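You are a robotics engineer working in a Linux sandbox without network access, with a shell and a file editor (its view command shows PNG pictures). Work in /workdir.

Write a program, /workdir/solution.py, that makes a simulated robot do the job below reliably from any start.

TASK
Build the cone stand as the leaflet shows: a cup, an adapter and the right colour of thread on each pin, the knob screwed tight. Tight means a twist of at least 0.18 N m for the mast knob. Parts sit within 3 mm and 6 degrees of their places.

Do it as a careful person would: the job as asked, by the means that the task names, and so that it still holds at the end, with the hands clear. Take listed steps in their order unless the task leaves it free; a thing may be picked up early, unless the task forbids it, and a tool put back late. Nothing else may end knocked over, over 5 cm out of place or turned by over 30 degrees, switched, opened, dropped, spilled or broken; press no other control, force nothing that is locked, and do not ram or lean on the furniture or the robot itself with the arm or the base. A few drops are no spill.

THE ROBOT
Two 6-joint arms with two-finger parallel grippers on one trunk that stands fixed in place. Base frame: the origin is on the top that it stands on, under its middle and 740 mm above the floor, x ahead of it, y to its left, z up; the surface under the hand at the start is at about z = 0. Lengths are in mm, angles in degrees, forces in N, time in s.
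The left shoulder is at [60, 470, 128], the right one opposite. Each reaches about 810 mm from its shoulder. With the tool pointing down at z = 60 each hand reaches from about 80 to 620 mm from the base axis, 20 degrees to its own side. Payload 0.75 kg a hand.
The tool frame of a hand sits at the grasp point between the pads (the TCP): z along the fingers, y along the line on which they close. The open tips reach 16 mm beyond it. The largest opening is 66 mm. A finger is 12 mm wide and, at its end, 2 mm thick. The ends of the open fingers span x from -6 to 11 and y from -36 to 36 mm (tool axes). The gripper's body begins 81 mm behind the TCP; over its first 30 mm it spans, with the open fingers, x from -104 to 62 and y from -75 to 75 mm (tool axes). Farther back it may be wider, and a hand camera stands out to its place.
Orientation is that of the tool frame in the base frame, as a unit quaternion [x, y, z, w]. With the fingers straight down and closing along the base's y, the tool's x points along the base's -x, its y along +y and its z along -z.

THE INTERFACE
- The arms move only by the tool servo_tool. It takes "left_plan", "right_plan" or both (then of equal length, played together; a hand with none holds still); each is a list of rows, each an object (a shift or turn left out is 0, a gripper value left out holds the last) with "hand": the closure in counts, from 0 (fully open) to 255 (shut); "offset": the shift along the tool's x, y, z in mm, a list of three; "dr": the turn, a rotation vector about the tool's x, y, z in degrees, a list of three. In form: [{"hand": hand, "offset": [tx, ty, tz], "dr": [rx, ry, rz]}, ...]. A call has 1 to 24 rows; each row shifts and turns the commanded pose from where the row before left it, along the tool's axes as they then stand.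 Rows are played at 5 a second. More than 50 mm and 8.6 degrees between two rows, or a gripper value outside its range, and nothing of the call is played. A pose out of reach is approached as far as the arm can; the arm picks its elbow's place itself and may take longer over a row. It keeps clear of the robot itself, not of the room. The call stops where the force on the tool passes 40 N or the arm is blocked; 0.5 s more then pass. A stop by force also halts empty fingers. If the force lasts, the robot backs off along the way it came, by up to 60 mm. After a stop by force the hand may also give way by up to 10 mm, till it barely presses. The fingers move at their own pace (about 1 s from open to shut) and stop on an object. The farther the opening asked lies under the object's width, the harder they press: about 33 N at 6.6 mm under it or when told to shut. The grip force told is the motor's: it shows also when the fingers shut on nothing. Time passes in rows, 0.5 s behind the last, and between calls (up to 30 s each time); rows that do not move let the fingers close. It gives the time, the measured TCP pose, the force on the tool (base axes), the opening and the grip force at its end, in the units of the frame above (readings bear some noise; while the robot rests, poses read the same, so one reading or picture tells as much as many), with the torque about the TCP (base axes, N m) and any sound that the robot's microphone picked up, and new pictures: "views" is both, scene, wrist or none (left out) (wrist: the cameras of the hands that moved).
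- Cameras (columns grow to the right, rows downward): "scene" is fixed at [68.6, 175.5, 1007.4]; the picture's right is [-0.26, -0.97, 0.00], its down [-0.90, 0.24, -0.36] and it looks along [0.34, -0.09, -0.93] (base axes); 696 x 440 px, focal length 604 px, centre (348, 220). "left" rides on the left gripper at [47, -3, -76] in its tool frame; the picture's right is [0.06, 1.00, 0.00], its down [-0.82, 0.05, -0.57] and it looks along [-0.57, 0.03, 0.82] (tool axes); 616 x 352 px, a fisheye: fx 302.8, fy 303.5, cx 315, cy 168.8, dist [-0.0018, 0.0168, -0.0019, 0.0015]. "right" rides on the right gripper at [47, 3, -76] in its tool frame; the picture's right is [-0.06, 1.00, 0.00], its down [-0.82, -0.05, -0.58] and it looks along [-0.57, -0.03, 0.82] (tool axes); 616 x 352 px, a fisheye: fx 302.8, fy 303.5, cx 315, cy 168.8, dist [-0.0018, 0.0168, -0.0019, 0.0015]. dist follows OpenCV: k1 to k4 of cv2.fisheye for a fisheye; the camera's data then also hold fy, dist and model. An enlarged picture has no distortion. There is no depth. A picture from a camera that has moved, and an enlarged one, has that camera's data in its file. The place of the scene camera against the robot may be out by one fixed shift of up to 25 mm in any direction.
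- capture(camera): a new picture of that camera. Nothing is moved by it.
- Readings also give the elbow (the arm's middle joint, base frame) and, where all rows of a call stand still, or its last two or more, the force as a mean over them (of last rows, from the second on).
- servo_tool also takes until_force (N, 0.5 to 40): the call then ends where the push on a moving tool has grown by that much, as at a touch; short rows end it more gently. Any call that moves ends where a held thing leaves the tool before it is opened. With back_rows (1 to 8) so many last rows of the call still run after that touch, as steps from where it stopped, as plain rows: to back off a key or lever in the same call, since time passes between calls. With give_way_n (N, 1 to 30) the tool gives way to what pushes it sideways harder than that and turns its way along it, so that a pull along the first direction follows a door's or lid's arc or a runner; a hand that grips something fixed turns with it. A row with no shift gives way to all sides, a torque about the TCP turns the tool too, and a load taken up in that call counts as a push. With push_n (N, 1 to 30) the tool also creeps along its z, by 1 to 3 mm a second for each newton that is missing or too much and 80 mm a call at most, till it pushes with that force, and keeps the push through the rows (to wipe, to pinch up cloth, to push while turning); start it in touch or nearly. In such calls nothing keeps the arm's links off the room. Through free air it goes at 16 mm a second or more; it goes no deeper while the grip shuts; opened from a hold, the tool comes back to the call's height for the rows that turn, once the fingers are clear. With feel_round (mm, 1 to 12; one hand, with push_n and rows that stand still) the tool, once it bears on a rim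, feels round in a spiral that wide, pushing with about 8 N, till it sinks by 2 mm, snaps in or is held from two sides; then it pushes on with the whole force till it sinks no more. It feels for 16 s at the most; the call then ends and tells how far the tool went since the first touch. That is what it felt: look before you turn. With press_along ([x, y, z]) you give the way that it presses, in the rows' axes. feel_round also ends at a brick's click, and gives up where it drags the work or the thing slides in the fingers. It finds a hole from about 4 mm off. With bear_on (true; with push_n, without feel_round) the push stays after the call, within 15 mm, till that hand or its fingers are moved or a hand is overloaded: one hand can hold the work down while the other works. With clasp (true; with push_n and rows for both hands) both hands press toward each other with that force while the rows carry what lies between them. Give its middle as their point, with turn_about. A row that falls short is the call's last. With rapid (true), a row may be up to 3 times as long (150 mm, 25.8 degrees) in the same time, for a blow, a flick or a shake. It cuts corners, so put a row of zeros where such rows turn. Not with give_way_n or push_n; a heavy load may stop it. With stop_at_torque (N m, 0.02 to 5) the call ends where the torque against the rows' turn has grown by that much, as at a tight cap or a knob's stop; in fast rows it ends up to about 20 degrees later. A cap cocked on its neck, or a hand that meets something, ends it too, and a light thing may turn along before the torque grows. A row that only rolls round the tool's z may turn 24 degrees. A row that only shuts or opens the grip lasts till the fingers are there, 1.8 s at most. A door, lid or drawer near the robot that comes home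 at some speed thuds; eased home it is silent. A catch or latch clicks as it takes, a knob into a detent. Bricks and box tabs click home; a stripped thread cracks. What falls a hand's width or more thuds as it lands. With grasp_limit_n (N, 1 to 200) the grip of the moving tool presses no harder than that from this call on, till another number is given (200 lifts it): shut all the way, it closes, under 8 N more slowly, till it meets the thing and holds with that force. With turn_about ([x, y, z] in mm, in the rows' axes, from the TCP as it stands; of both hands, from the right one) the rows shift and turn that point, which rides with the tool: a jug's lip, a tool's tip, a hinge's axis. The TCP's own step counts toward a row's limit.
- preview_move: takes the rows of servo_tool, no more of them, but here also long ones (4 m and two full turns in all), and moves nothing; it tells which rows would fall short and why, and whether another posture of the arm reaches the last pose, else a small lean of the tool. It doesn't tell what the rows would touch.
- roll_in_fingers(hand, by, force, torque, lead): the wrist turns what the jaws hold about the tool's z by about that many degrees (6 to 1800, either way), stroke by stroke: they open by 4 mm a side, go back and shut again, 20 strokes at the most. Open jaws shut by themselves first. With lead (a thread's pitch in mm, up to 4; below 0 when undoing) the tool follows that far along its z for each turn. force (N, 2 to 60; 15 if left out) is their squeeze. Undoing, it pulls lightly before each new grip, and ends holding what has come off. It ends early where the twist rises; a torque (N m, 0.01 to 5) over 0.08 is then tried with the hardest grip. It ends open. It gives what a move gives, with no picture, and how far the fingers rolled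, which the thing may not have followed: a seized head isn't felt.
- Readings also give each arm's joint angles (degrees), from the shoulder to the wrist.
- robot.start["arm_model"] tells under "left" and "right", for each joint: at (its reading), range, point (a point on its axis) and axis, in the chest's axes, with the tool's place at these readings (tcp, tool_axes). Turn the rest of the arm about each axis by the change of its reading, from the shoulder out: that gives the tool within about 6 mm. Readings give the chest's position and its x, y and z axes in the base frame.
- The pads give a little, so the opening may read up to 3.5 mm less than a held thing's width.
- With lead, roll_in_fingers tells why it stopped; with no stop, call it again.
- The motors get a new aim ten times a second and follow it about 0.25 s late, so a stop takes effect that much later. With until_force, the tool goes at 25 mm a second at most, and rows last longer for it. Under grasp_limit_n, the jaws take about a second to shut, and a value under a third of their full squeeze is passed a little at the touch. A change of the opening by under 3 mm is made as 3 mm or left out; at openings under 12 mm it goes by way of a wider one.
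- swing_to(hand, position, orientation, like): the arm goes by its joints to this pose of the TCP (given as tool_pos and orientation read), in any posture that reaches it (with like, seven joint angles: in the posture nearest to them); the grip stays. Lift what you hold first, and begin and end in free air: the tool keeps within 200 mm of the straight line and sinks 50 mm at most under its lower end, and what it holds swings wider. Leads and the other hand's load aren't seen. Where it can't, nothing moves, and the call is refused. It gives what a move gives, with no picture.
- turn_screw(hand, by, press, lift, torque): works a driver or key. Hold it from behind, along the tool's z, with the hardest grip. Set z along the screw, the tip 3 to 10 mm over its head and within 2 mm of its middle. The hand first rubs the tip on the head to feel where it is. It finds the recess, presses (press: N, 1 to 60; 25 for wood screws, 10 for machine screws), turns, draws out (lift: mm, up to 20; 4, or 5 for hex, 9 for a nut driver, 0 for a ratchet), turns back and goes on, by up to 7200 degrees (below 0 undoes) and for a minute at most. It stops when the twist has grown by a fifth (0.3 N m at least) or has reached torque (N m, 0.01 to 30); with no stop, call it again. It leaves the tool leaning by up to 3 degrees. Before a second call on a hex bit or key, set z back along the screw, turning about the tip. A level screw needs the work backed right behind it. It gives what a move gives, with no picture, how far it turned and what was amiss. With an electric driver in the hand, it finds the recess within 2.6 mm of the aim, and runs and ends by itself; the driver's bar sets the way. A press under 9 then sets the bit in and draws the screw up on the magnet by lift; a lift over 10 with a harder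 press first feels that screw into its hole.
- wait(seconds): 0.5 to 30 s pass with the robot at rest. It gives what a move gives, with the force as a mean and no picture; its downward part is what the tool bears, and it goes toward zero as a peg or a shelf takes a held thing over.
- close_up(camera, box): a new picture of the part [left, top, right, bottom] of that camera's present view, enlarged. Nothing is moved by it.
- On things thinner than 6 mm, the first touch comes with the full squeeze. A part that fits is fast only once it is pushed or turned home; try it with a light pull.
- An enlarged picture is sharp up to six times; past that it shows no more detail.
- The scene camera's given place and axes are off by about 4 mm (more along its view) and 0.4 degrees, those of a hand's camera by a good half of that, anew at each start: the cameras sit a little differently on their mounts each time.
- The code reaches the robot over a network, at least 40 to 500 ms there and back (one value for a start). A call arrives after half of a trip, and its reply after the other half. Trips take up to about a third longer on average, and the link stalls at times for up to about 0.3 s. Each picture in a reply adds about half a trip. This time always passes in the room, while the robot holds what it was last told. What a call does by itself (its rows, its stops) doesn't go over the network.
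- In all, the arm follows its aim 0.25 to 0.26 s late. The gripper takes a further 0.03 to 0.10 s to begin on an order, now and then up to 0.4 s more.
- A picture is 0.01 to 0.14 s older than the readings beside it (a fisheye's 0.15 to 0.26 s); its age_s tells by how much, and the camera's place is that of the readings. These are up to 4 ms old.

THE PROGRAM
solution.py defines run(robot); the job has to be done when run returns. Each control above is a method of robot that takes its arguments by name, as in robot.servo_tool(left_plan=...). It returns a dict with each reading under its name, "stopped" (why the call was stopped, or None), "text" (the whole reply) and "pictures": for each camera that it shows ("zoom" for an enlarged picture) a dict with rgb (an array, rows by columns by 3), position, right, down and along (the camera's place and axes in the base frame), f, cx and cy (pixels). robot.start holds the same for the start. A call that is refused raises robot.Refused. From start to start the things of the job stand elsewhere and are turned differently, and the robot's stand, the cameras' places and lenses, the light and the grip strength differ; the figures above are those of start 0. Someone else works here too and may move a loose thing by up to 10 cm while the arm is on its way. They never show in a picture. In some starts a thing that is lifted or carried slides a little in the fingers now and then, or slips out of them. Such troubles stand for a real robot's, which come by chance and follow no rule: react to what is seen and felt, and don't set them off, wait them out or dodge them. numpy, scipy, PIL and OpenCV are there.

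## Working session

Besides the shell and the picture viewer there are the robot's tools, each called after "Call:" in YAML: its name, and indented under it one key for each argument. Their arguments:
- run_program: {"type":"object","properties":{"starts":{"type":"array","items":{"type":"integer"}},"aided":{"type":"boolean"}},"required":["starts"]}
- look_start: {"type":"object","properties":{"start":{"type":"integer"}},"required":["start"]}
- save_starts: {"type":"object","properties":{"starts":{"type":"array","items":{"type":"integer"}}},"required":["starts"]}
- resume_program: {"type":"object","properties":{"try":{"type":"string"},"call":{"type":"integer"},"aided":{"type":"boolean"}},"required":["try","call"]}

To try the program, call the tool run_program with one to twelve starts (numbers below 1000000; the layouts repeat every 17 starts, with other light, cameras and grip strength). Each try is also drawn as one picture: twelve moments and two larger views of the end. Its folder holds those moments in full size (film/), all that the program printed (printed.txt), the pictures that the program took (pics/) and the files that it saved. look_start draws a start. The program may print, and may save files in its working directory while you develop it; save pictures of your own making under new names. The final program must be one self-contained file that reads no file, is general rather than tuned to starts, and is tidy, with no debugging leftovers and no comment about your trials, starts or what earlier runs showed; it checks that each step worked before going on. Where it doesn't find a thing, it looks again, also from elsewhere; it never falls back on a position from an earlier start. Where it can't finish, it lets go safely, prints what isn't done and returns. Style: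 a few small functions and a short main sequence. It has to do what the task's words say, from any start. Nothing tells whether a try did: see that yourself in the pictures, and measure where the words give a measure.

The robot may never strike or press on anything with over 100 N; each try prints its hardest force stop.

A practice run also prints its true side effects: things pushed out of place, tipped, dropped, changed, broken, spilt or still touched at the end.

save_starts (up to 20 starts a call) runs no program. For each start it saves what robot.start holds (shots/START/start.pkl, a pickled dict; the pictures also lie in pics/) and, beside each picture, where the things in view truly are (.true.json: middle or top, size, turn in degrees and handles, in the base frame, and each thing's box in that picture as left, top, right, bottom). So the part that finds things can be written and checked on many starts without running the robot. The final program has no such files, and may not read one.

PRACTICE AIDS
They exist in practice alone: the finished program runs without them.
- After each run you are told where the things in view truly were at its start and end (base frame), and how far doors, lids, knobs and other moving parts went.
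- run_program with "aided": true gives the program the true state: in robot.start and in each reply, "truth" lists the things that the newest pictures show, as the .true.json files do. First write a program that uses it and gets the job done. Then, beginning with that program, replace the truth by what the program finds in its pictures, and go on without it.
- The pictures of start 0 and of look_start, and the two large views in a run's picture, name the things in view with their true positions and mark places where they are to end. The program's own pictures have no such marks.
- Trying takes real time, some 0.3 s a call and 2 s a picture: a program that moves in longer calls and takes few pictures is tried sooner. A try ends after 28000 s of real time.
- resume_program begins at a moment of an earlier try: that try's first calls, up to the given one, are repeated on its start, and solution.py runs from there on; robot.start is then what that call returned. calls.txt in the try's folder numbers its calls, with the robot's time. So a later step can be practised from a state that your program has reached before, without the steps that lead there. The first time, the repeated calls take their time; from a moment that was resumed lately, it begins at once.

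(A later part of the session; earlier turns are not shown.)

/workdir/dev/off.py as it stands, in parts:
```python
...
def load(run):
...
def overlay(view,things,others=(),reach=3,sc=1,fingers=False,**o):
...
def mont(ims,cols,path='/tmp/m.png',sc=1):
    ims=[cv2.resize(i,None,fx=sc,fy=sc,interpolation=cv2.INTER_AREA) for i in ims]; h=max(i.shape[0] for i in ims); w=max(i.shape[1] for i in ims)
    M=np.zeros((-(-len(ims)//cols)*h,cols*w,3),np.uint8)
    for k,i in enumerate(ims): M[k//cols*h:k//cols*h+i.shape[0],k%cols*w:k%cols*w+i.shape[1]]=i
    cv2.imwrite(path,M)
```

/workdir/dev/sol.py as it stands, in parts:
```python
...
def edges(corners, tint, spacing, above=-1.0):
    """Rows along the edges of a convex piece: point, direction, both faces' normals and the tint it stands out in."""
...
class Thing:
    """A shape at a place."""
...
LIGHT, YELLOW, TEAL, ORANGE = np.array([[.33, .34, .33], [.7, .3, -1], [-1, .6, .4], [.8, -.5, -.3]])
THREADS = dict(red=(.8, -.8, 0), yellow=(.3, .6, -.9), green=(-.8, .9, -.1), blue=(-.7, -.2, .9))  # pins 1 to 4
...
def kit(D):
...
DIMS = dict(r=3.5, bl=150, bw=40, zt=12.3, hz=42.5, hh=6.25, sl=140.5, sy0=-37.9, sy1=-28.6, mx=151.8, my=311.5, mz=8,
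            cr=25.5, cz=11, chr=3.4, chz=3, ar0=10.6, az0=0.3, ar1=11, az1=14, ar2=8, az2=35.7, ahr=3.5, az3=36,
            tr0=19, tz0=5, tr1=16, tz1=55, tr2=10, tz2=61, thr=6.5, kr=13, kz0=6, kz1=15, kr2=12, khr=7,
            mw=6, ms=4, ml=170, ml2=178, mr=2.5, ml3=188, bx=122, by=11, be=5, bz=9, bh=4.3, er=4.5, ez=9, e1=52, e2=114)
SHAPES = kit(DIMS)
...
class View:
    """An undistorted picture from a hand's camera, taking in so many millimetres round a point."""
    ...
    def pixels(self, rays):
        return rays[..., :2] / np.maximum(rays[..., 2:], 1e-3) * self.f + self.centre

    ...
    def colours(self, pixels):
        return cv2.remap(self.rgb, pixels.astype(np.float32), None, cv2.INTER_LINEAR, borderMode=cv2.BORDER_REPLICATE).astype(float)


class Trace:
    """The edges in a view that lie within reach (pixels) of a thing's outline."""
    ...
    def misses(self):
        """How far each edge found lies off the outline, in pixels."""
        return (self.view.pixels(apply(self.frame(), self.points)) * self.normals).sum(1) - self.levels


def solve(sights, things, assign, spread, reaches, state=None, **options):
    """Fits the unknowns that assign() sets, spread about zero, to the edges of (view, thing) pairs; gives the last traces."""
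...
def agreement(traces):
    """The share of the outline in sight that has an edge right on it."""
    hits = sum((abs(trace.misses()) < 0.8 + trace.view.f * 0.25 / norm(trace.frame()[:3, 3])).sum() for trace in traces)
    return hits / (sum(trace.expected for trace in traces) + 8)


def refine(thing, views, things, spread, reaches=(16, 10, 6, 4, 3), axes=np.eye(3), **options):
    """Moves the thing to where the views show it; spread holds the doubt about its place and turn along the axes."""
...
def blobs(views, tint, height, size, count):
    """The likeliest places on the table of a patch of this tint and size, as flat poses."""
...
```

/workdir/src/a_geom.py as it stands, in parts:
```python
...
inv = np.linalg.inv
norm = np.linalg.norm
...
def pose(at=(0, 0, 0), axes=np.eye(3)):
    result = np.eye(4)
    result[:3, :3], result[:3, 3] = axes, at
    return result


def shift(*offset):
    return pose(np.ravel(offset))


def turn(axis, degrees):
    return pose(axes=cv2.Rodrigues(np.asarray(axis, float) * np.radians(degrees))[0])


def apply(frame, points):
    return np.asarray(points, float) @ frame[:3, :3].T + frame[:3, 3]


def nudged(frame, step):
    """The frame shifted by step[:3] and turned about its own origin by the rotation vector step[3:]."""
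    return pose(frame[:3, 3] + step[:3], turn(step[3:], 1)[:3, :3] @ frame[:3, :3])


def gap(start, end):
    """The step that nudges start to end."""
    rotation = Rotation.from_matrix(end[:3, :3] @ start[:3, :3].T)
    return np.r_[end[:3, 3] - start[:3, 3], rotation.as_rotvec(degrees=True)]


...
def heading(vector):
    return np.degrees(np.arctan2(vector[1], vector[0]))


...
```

View /tmp/m.png

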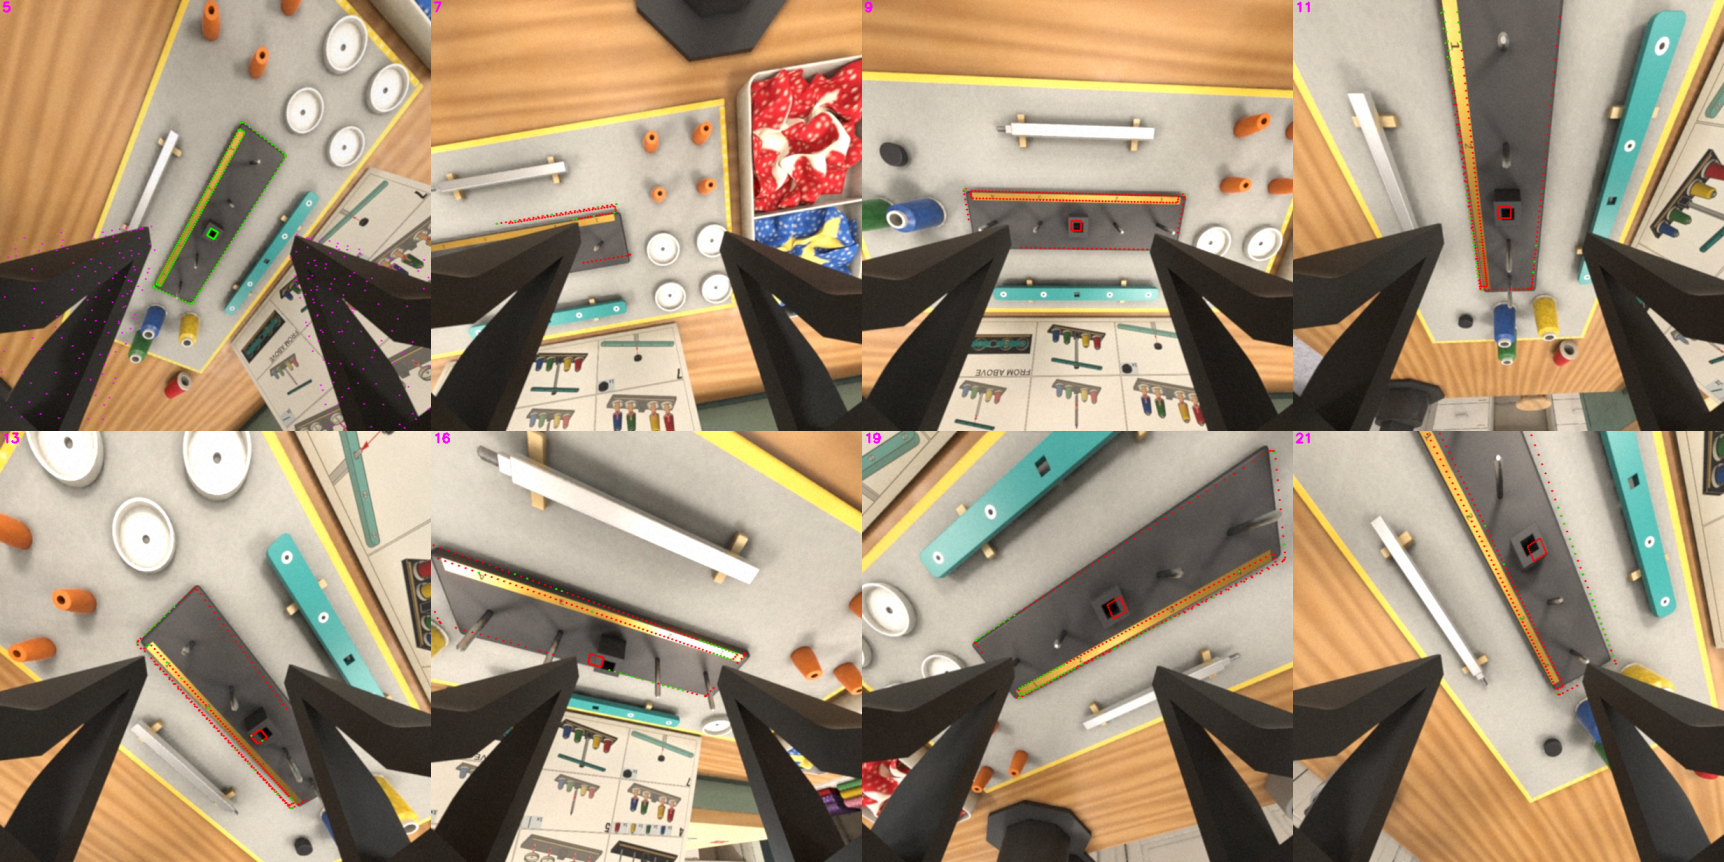

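```bash
cd /workdir/dev; cat > t8.py <<'E'
from off import *
run=sys.argv[1]; arms,V=load(run)
SP=np.r_[3,3,3,.5,.5,.5,[2.5]*6,2.5,2.5,2.5,.3,.3,.3]
def level(p): return shift(p[0,3],p[1,3],p[2,3])@turn(Z,heading(p[:3,0]))
def calib(arm,views,things,reaches,loose):
    starts=[t.pose for t in things]
    def assign(s):
        arm.errors=s[:18]
        for t,st,(x,y,a) in zip(things,starts,s[18:].reshape(-1,3)): t.pose=nudged(st,np.array([x,y,0,0,0,a]))
    return solve([(v,t) for v in views for t in things],things,assign,np.r_[SP,np.tile([loose,loose,loose/5],len(things))],reaches,np.r_[arm.errors,np.zeros(3*len(things))])
C=[v for v in V if v.tag=='cal' and v.side=='left']; A=arms['left']; t0=time.time()
b=blobs(C[:1],-LIGHT,18,(300,80),1); best=[]
for flip in (0,180):
    A.errors=np.zeros(18); base=Thing(SHAPES['base'],shift(0,0,8)@b[0]@turn(Z,flip)); s=agreement(calib(A,C[:1],[base],(24,16,10,6,4,3),40)); best.append((s,base,A.errors)); print(s)
s,base,A.errors=max(best,key=lambda x:x[0])
for k in (2,3,4): print(k,agreement(calib(A,C[:k],[base],(24,12,6,3),40)),A.errors[6:12])
m=blobs(C[:4],np.array([-.7,0,1.]),8,(630,310),1)[0]; mat=Thing(SHAPES['mat'],m@turn(Z,90)); print(refine(mat,C[:4],[base],[30,30,.1,.1,.1,5]),mat.pose[:3,3],heading(mat.pose[:3,0]))
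for k in (7,13): tr=calib(A,C[:k],[base,mat],(12,6,3),40); print(k,agreement(tr),A.errors)
print(time.time()-t0,base.pose[:3,3],heading(base.pose[:3,0]),mat.pose[:3,3],heading(mat.pose[:3,0]))
print(np.array([[agreement([t]),np.median(abs(t.misses())) if len(t.points) else 0] for t in tr]).T)
C=[v for v in V if v.tag=='cal' and v.side=='right']; A=arms['right']
for k in (1,2,3,5,8): tr=calib(A,C[:k],[base,mat],(32,24,12,6,3) if k<3 else (12,6,3),.01); print(k,agreement(tr),A.errors)
print(np.array([[agreement([t]),np.median(abs(t.misses())) if len(t.points) else 0] for t in tr]).T)
pickle.dump((arms['left'].errors,arms['right'].errors,base.pose,mat.pose),open(f'/tmp/cal_{run}.pkl','wb'))
mont([overlay(v,[base,mat],[base]) for v in C[:8]],4,sc=.7)
E
for s in 0 14 12; do python3 t8.py 009_start$s; done
```

```text
0.3219178082191781
0.9676113360323887
2 0.9724137931034482 [-0.03 -0.48  0.7  -2.89 -1.06 -2.22]
3 0.9761431411530815 [ 0.04 -0.2   0.27 -2.95 -0.73 -2.04]
4 0.9777486910994765 [-0.06 -0.24  0.1  -2.63 -0.6  -2.21]
0.9276485788113695 [379.25 156.69  -0.  ] -179.26424289671377
7 0.9170305676855895 [-0.02  0.01  0.71  0.27  0.09 -0.   -0.09 -0.02 -0.14 -2.71 -0.81 -2.36  2.84  0.07  1.4  -0.33 -0.21  0.03]
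13 0.920112517580872 [-0.    0.01  1.26  0.14 -0.02 -0.01 -0.11  0.26 -0.17 -2.65 -0.88 -2.18  2.29 -0.39  1.18 -0.35 -0.11  0.03]
2.4193851947784424 [385.53 154.98   8.  ] -89.21589194728904 [381.13 155.35  -0.  ] -179.24779869444473
[[0.96 0.86 0.89 0.92 0.92 0.83 0.89 0.84 0.83 0.88 0.91 0.5  0.8  0.87 0.93 0.91 0.91 0.73 0.76 0.47 0.94 0.8  0.95 0.85 0.91 0.67]
 [0.17 0.31 0.61 0.3  0.2  0.32 0.56 0.46 0.35 0.33 0.3  0.62 0.22 0.39 0.17 0.23 0.25 0.21 0.28 0.26 0.16 0.41 0.29 0.33 0.21 0.39]]
1 0.9663865546218487 [ 0.41  0.22  0.1   0.    0.04 -0.02 -0.57  0.52 -0.76  0.15 -0.39 -0.41 -0.25 -0.21 -0.   -0.01  0.   -0.  ]
2 0.9715994020926756 [ 2.3   0.89  0.38  0.03  0.1  -0.01 -0.27  0.82 -1.4   0.04 -0.23 -0.07  3.34  0.12  0.04  0.04  0.2  -0.  ]
3 0.9632701421800948 [ 6.36  2.76 -0.28 -0.15 -0.53 -0.02 -0.4   0.07 -0.43  0.7  -0.29 -0.23  3.05 -0.66  1.75 -0.06  0.29  0.01]
5 0.9729990356798457 [12.35  4.55 -1.77 -0.02 -0.78 -0.01 -0.17 -0.24  0.78  0.68 -0.78  0.06  2.7   1.75 -2.47 -0.05  0.17 -0.02]
8 0.9383057090239411 [14.04  2.07 -1.2   0.21 -0.73  0.01  0.2   0.32  0.42  0.51 -0.64  0.43  2.76  2.35 -2.91  0.06  0.03 -0.02]
[[0.95 0.92 0.94 0.92 0.84 0.89 0.88 0.87 0.   0.9  0.52 0.05]
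 [0.06 0.15 0.15 0.12 0.29 0.13 0.07 0.21 0.   0.27 0.08 1.21]]
0.6680161943319838
0.9676113360323887
2 0.9736842105263158 [-0.19 -0.73  1.18 -0.93  0.48 -3.56]
3 0.9843444227005871 [-0.2  -0.07 -0.16 -1.45  1.21 -5.25]
4 0.9876543209876543 [-0.06  0.02 -0.55 -1.43  1.47 -5.4 ]
0.9104859335038363 [371.87 153.35   0.03] -179.43999808513644
7 0.9615574174470183 [ 0.    0.   -2.19  0.11  0.32  0.   -0.05 -0.22 -0.35 -1.36  1.37 -5.44  0.06  1.89 -0.42  0.14 -0.25  0.06]
13 0.9575235980011105 [ 0.   -0.   -2.13  0.08  0.37 -0.   -0.09 -0.37 -0.15 -1.39  1.34 -5.48  0.17  1.97 -0.44  0.14 -0.25  0.06]
2.6634182929992676 [375.71 153.63   8.  ] -89.45918888821014 [370.98 153.8    0.03] -179.5061821367207
[[0.96 0.82 0.88 0.92 0.95 0.87 0.97 0.86 0.89 0.89 0.96 0.51 0.96 0.84 0.97 0.91 0.93 0.75 0.75 0.79 0.96 0.81 0.94 0.76 0.92 0.78]
 [0.14 0.14 0.21 0.4  0.06 0.09 0.21 0.09 0.42 0.05 0.14 0.45 0.2  0.25 0.18 0.09 0.28 0.07 0.42 0.12 0.25 0.19 0.33 0.08 0.32 0.11]]
1 0.9168975069252078 [ 0.94  0.78  1.29 -0.04  0.01 -0.01 -0.31  0.86 -1.29 -1.43  3.39 -1.3  -0.89 -0.46 -0.72 -0.01  0.07 -0.01]
2 0.9252873563218391 [ 2.93  1.31  1.17  0.    0.11  0.01  0.32  1.31 -2.18 -1.79  3.62 -0.61  3.63 -1.44 -1.12 -0.11  0.25  0.01]
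3 0.906508875739645 [ 7.26  2.58  0.57  0.11 -0.38  0.02  0.58  0.86 -1.49 -1.62  3.85 -0.37  3.64 -2.51  0.9  -0.19  0.08  0.03]
5 0.9096153846153846 [12.14  3.7  -1.06  0.21 -0.21  0.04  0.92  0.24 -0.31 -1.91  3.42  0.02  2.63 -0.62 -2.33 -0.14 -0.03  0.01]
8 0.3830357142857143 [ 7.73 -1.85 -0.9  -0.55 -0.43  0.07  1.89  1.24 -2.44 -1.36  2.49  1.25  0.32 -3.38  0.06 -0.28  0.02  0.06]
[[0.37 0.23 0.8  0.41 0.39 0.07 0.03 0.27 0.   0.14 0.05 0.23]
 [0.82 1.01 0.3  0.6  0.66 1.35 1.9  0.28 0.   2.9  2.92 0.57]]
0.2777777777777778
0.36099585062240663
2 0.34203655352480417 [-0.02 -1.65 -0.26 -0.95  1.49 -0.49]
3 0.3394255874673629 [ 0.   -1.54 -0.36 -0.99  1.53 -0.46]
4 0.34203655352480417 [ 0.02 -1.52 -0.36 -1.04  1.53 -0.42]
0.27445652173913043 [349.53 -12.26   0.  ] -179.7188861443979
7 0.271244635193133 [-0.11  0.03 -1.94  0.56  0.06  0.   -0.03 -1.26 -1.3  -1.73  1.21 -1.48 -1.2  -2.08 -0.53 -0.18  0.17  0.05]
13 0.24692954104718812 [-0.03  0.02  1.16  0.15 -0.42  0.   -0.07 -0.51 -0.51 -1.76  0.14 -2.    0.91  0.53  0.84 -0.13 -0.16  0.02]
2.4065165519714355 [709.11 264.25   8.  ] -88.70792019127416 [362.   -11.98   0.  ] 179.50022156653864
[[0.23 0.41 0.36 0.47 0.   0.31 0.   0.3  0.11 0.14 0.   0.32 0.   0.05 0.05 0.08 0.   0.33 0.   0.14 0.   0.19 0.   0.1 ]
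 [1.25 0.5  0.68 0.56 0.   0.23 0.   0.73 1.72 1.5  0.   0.07 0.   3.88 1.54 0.78 0.   0.51 0.   0.34 0.   0.54 0.   0.78]]
1 0.2411764705882353 [ 0.23 -0.04  0.7  -0.   -0.1   0.02  0.48 -1.77 -0.89 -1.89  1.1  -1.12 -0.01 -0.16 -0.49  0.03  0.02 -0.01]
2 0.23076923076923078 [-1.12 -0.12 -0.43 -0.17 -0.27  0.2   5.12 -1.97  2.39 -2.75 -2.45  5.85  0.5   1.   -0.19  0.07 -0.1   0.07]
3 0.21846153846153846 [-0.45 -0.15 -0.01 -0.2  -0.33  0.2   4.95 -2.6   2.84 -2.59 -2.13  5.69  0.35  1.12 -0.7   0.01 -0.12  0.07]
5 0.17887725975261656 [-4.19 -0.9  -1.95 -0.02 -0.27  0.2   5.1  -3.78  4.48 -3.13 -3.48  5.34  4.88 -0.35  1.48  0.41  0.13  0.08]
8 0.19765031098825156 [-1.26  0.05 -0.05 -1.01 -1.07  0.22  5.53 -1.99  1.92 -2.19 -2.24  6.89  4.44 -2.05 -0.18  0.45  0.37  0.13]
[[0.36 0.05 0.14 0.38 0.   0.13 0.   0.07 0.1  0.1  0.   0.06 0.32 0.25 0.   0.01]
 [0.62 1.42 1.24 0.23 0.   0.27 0.   1.42 0.88 1.46 0.   1.98 0.5  1.1  0.   1.26]]
```

View /tmp/m.png

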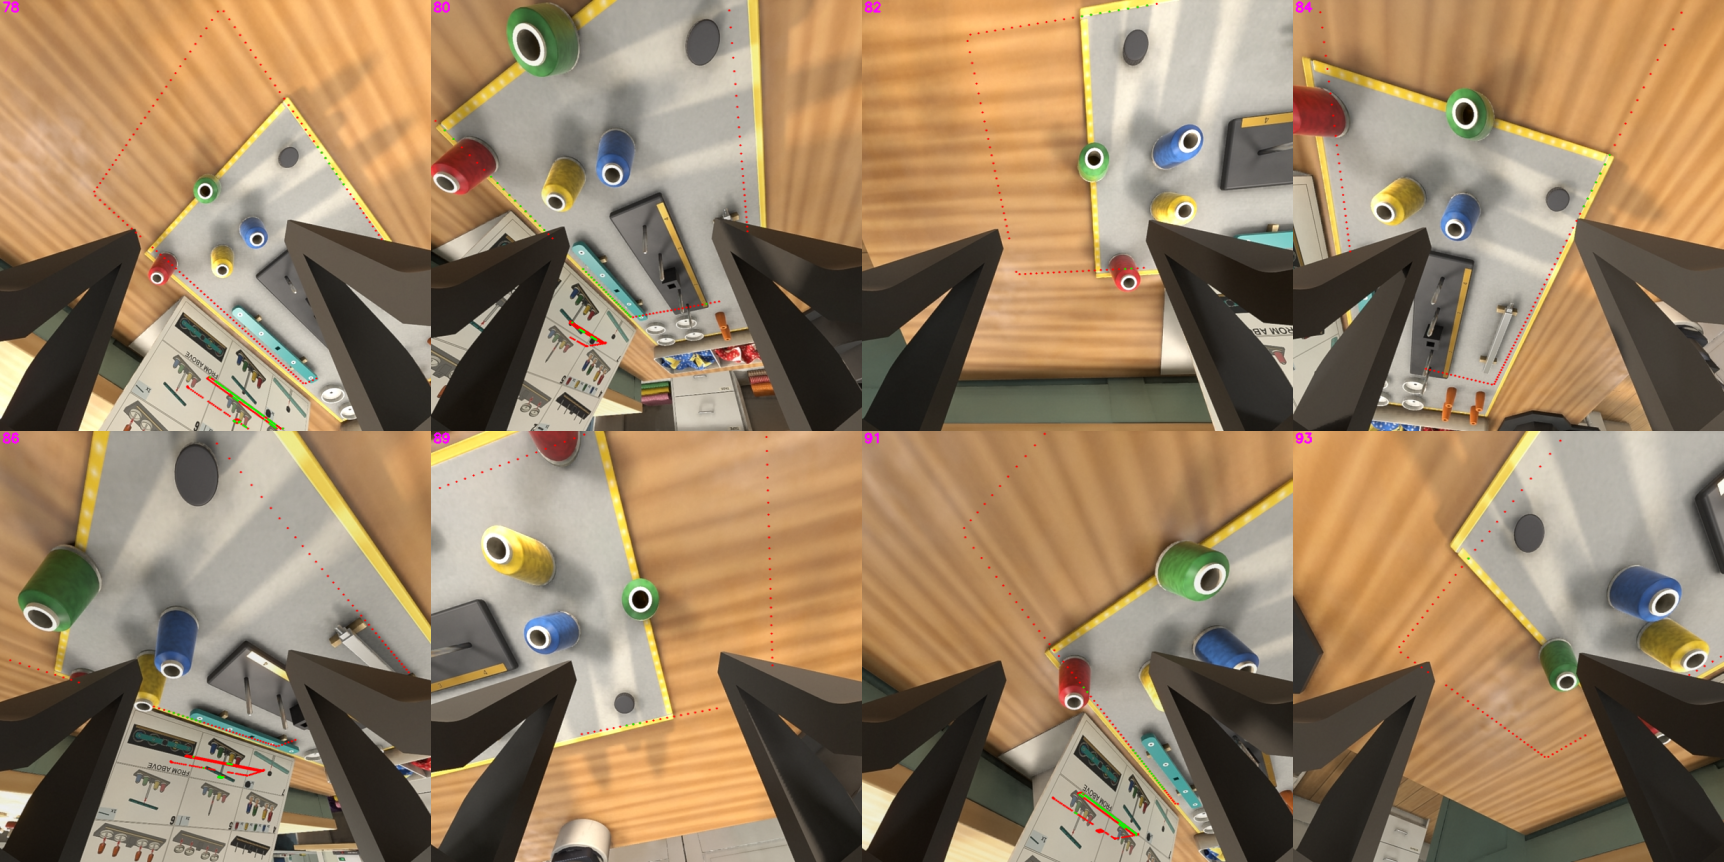

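```bash
cd /workdir/dev; cat > t9.py <<'E'
"""bundle fit of the kit's dimensions"""
from off import *
import os,scipy.sparse as sp, scipy.sparse.linalg as spl
GAM=float(sys.argv[1]); runs=sys.argv[2:]
D=dict(DIMS)
if os.path.exists('/tmp/dims.pkl'): D.update(pickle.load(open('/tmp/dims.pkl','rb')))
class Raw:
    def __init__(s,solids,outlines=()): s.corners=np.vstack([o[0] for o in outlines]); s.sizes=[len(o[0]) for o in outlines]; s.outlines=outlines
def raw(D):
    old=sol.Shape; sol.Shape=Raw
    try: return sol.kit(D)
    finally: sol.Shape=old
def weights(shape,r):
    """each edge sample as a mix of two corners"""
    M={}; off=0
    for oi,o in enumerate(r.outlines):
        c=o[0]
        for row in edges(*o):
            d=c-row[0]; al=d@row[1]; on=np.where(norm(d-al[:,None]*row[1],axis=1)<1e-6)[0]; a=on[al[on].argmin()]; b=on[al[on].argmax()]
            M[tuple(row[0].round(6))]=(a+off,b+off,-al[a]/(al[b]-al[a]),oi)
        off+=len(c)
    return M
SC=[]
for run in runs:
    arms,V=load(run); arms['left'].errors,arms['right'].errors,bp,mp=pickle.load(open(f'/tmp/cal_{run}.pkl','rb'))
    st=int(run.split('start')[1]); T=tab.things(st); bt=[t for t in T if 'base' in t['name']][0]; G=bp@inv(shift(*bt['centre'][:2],8)@turn(Z,bt['yaw']))
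    th=[('base',bp),('mat',mp)]
    for t in T:
        n=t['name']; c=np.array(t['centre'],float)
        if 'cup' in n: th.append(('cup',G@shift(*c[:2],8)))
        elif 'adapter' in n: th.append(('adapter',G@shift(*c[:2],8)))
        elif 'bar' in n: th.append(('bar',G@shift(*c[:2],18)@turn(Z,-90)))
        elif 'square' in n: th.append(('mast',G@shift(c+[0,94,0])@turn(X,90)))
        elif t['tilt']<3 and 'knob' in n: th.append(('knob',G@shift(*c[:2],8)))
        elif t['tilt']<3 and 'embro' in n: th.append((n.split()[0],G@shift(*c[:2],8)))
    if st!=0: V=[v for v in V if v.side=='left']
    V=[v for v in V if v.n not in(89,91,93)or v.side=='left']
    for v in V:
        v.cam=v.camera; v.cam0=v.cam; v.tool0=v.tool
        if GAM!=1: v.rgb=(255*(v.rgb/255.)**GAM).astype(np.float32)
    SC.append((V,th))
View.camera=property(lambda s:s.cam)
keys=list(D); bias=0.
ITER=[10,6,4,3,3,3]
for it,reach in enumerate(ITER):
    S=sol.kit(D); R0=raw(D); W={k:weights(S[k],R0[k]) for k in S}
    dC={k:[] for k in S}
    for key in keys:
        R1=raw({**D,key:D[key]+.01})
        for k in S: dC[k].append((R1[k].corners-R0[k].corners)/.01)
    dC={k:np.array(v) for k,v in dC.items()}
    rows=[];nd=len(keys)+1; col=nd; prior=[.15 if it==0 else 1.]*len(keys)+[.001 if it<2 else 1]; prior_r=[0]*nd; blocks=[]; info=[]
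    for V,th in SC:
        things=[Thing(S[n],p) for n,p in th]; tcol=col; col+=6*len(th)
        for n,p in th: prior+= [3,3,.02 if n in('base','mat','cup','adapter') or n in THREADS or n=='knob' else 1]+([.02,.02,1] if n!='bar' and n!='mast' else [1,1,1]); prior_r+=[0]*6
        for v in V:
            vcol=col; col+=6; prior+=[.4]*3+[.12]*3; prior_r+=list(gap(v.cam0,v.cam))
            for j,((n,_),t) in enumerate(zip(th,things)):
                if norm(t.middle-v.cam[:3,3])>(330 if n not in('mat','base') else 900): continue
                tr=Trace(v,t,things,reach*max(1,v.f/600))
                if len(tr.points)<8: continue
                m=np.array([W[n][tuple(p.round(6))] for p in tr.points]); a,b,s,oi=m[:,0].astype(int),m[:,1].astype(int),m[:,2:3],m[:,3]
                Pw=apply(t.pose,tr.points); Pc=apply(inv(v.cam),Pw); nn=tr.normals
                g=np.c_[nn,-(nn*Pc[:,:2]).sum(1)/Pc[:,2]]*v.f/Pc[:,2:]; gw=g@v.cam[:3,:3].T; gl=gw@t.pose[:3,:3]
                r=tr.misses(); u=v.pixels(Pc)-r[:,None]*nn; sg=np.sign((v.colours((u-2.5*nn)[None])-v.colours((u+2.5*nn)[None]))[0]@LIGHT)
                r=r+bias*sg
                Jd=np.einsum('kni,ni->nk',dC[n][:,a]*(1-s)+dC[n][:,b]*s,gl)
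                J=np.c_[Jd,sg,gw,np.radians(np.cross(Pw-t.middle,gw)),-gw,-np.radians(np.cross(Pw-v.cam[:3,3],gw))]
                idx=np.r_[np.arange(nd),tcol+6*j+np.arange(6),vcol+np.arange(6)]
                sig=np.hypot(reach/4,.12*v.f/Pc[:,2]); w=1/sig**2/(1+(r/sig)**2)**2
                blocks.append((idx,(J.T*w)@J,(J.T*w)@r)); info+=[(n,o,x*z/v.f,v.f/z) for o,x,z in zip(oi,r,Pc[:,2])]
    prior=np.array(prior); H=np.diag(prior**-2.); g=np.array(prior_r)/prior**2
    for idx,h,gg in blocks: H[np.ix_(idx,idx)]+=h; g[idx]+=gg
    x=-np.linalg.solve(H,g); sd=np.sqrt(np.diag(inv(H)))
    for k,dx in zip(keys,x): D[k]+=dx
    bias+=x[nd-1]; col=nd
    for V,th in SC:
        for j,(n,p) in enumerate(th):
            piv=shift(apply(p,S[n].middle)); th[j]=(n,nudged(piv,x[col:col+6])@inv(piv)@p); col+=6
        for v in V: v.cam=nudged(v.cam,x[col:col+6]); col+=6
print('bias',bias); print(' '.join('%s=%.2f(%.2f)'%(k,D[k],s) for k,s in zip(keys,sd)))
from collections import defaultdict
E=defaultdict(list)
for n,o,x,z in info:
    if z>2.4 or n=='mat': E[n,int(o)].append(x)
print(' '.join('%s%d:%d/%.2f'%(*k,len(e),np.median(np.abs(e))) for k,e in E.items()))
for V,th in SC: print('cam dev',np.std([gap(v.cam0,v.cam) for v in V if v.side=='left'],0),[(n,p[:3,3].round(1).tolist()) for n,p in th if n in('bar','mast')])
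pickle.dump(D,open('/tmp/dims.pkl','wb'))
V,th=SC[0]; S=sol.kit(D); things=[Thing(S[n],p) for n,p in th]
for v in V:
    if GAM!=1: v.rgb=(255*(v.rgb/255.)**(1/GAM)).round().astype(np.uint8)
pickle.dump([(v.n,v.cam) for v in V]+[th],open('/tmp/bundle.pkl','wb'))
Z_=[v for v in V if v.f>1000]; mont([overlay(v,things,things) for v in Z_[5:]],4,sc=.75)
E
rm -f /tmp/dims.pkl; time python3 t9.py 1 009_start0 009_start14;  python3 t9.py 2.2 009_start0 009_start14
```

```text
bias 0.16285342175475806
r=4.43(0.07) bl=150.23(0.06) bw=40.08(0.03) zt=12.71(0.08) hz=42.30(0.08) hh=6.42(0.01) sl=140.39(0.06) sy0=-38.03(0.02) sy1=-28.93(0.02) mx=152.20(1.00) my=312.25(1.00) mz=7.42(1.00) cr=25.57(0.01) cz=10.58(0.09) chr=3.29(1.00) chz=2.65(1.00) ar0=10.95(0.02) az0=-0.38(0.11) ar1=10.97(0.02) az1=11.37(0.22) ar2=7.81(0.02) az2=35.05(0.09) ahr=3.38(0.01) az3=35.53(0.08) tr0=19.92(0.04) tz0=6.37(0.14) tr1=15.99(0.05) tz1=58.82(0.19) tr2=12.32(0.68) tz2=62.28(0.61) thr=6.62(0.12) kr=12.77(0.17) kz0=5.22(0.52) kz1=14.91(0.66) kr2=12.06(0.45) khr=8.06(0.51) mw=5.69(0.01) ms=3.76(0.03) ml=169.28(0.11) ml2=176.61(0.11) mr=2.79(0.03) ml3=187.19(0.11) bx=123.95(0.27) by=10.91(0.02) be=7.00(0.20) bz=8.64(0.04) bh=4.54(0.02) er=4.52(0.01) ez=8.96(0.04) e1=52.12(0.04) e2=114.28(0.06)
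mast0:354/0.06 mast1:86/0.13 mast2:109/0.15 cup0:907/0.04 adapter0:958/0.04 adapter1:347/0.07 base0:323/0.04 base1:762/0.03 base2:292/0.05 bar0:356/0.03 bar1:140/0.04 bar4:38/0.06 bar5:2/0.13 bar2:92/0.06 bar3:96/0.06 yellow0:60/0.12 blue0:48/0.09
cam dev [0.27 0.4  0.42 0.12 0.08 0.09] [('mast', [274.1, 243.5, 23.1]), ('bar', [495.7, 157.0, 17.8])]
cam dev [0.19 0.18 0.22 0.04 0.04 0.03] [('mast', [265.0, 242.5, 22.7]), ('bar', [486.3, 154.9, 17.8])]
bias -0.015366489002429293
r=4.44(0.07) bl=150.12(0.07) bw=40.05(0.03) zt=12.79(0.08) hz=42.38(0.08) hh=6.49(0.01) sl=140.31(0.06) sy0=-38.01(0.02) sy1=-28.92(0.02) mx=152.20(1.00) my=312.25(1.00) mz=7.42(1.00) cr=25.62(0.01) cz=10.59(0.09) chr=3.29(1.00) chz=2.65(1.00) ar0=11.03(0.03) az0=-0.59(1.00) ar1=11.00(0.02) az1=12.13(0.22) ar2=7.82(0.02) az2=34.95(0.09) ahr=3.40(0.01) az3=35.47(0.09) tr0=20.30(0.04) tz0=6.52(0.14) tr1=16.35(0.05) tz1=59.00(0.16) tr2=13.01(0.60) tz2=61.90(0.46) thr=6.62(0.14) kr=12.91(0.17) kz0=4.97(0.54) kz1=14.84(0.66) kr2=12.13(0.46) khr=8.30(0.54) mw=5.68(0.01) ms=3.70(0.03) ml=168.97(0.10) ml2=176.23(0.10) mr=2.79(0.03) ml3=187.22(0.11) bx=125.27(0.38) by=10.92(0.02) be=8.03(0.26) bz=8.65(0.04) bh=4.58(0.02) er=4.19(0.02) ez=8.96(0.04) e1=52.09(0.04) e2=114.23(0.06)
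mast0:356/0.07 mast1:86/0.11 mast2:110/0.21 cup0:907/0.04 adapter0:901/0.05 adapter1:347/0.06 base0:320/0.04 base1:763/0.03 base2:292/0.05 bar0:351/0.02 bar1:140/0.03 bar4:39/0.13 bar5:2/0.10 bar2:92/0.13 bar3:96/0.06 yellow0:95/0.11 blue0:69/0.07
cam dev [0.27 0.4  0.42 0.11 0.07 0.08] [('mast', [274.2, 243.5, 23.1]), ('bar', [495.7, 157.0, 17.9])]
cam dev [0.17 0.17 0.21 0.04 0.04 0.03] [('mast', [265.1, 242.4, 22.8]), ('bar', [486.3, 154.8, 17.9])]
real	0m14.845s
user	0m18.522s
sys	0m0.296s
```

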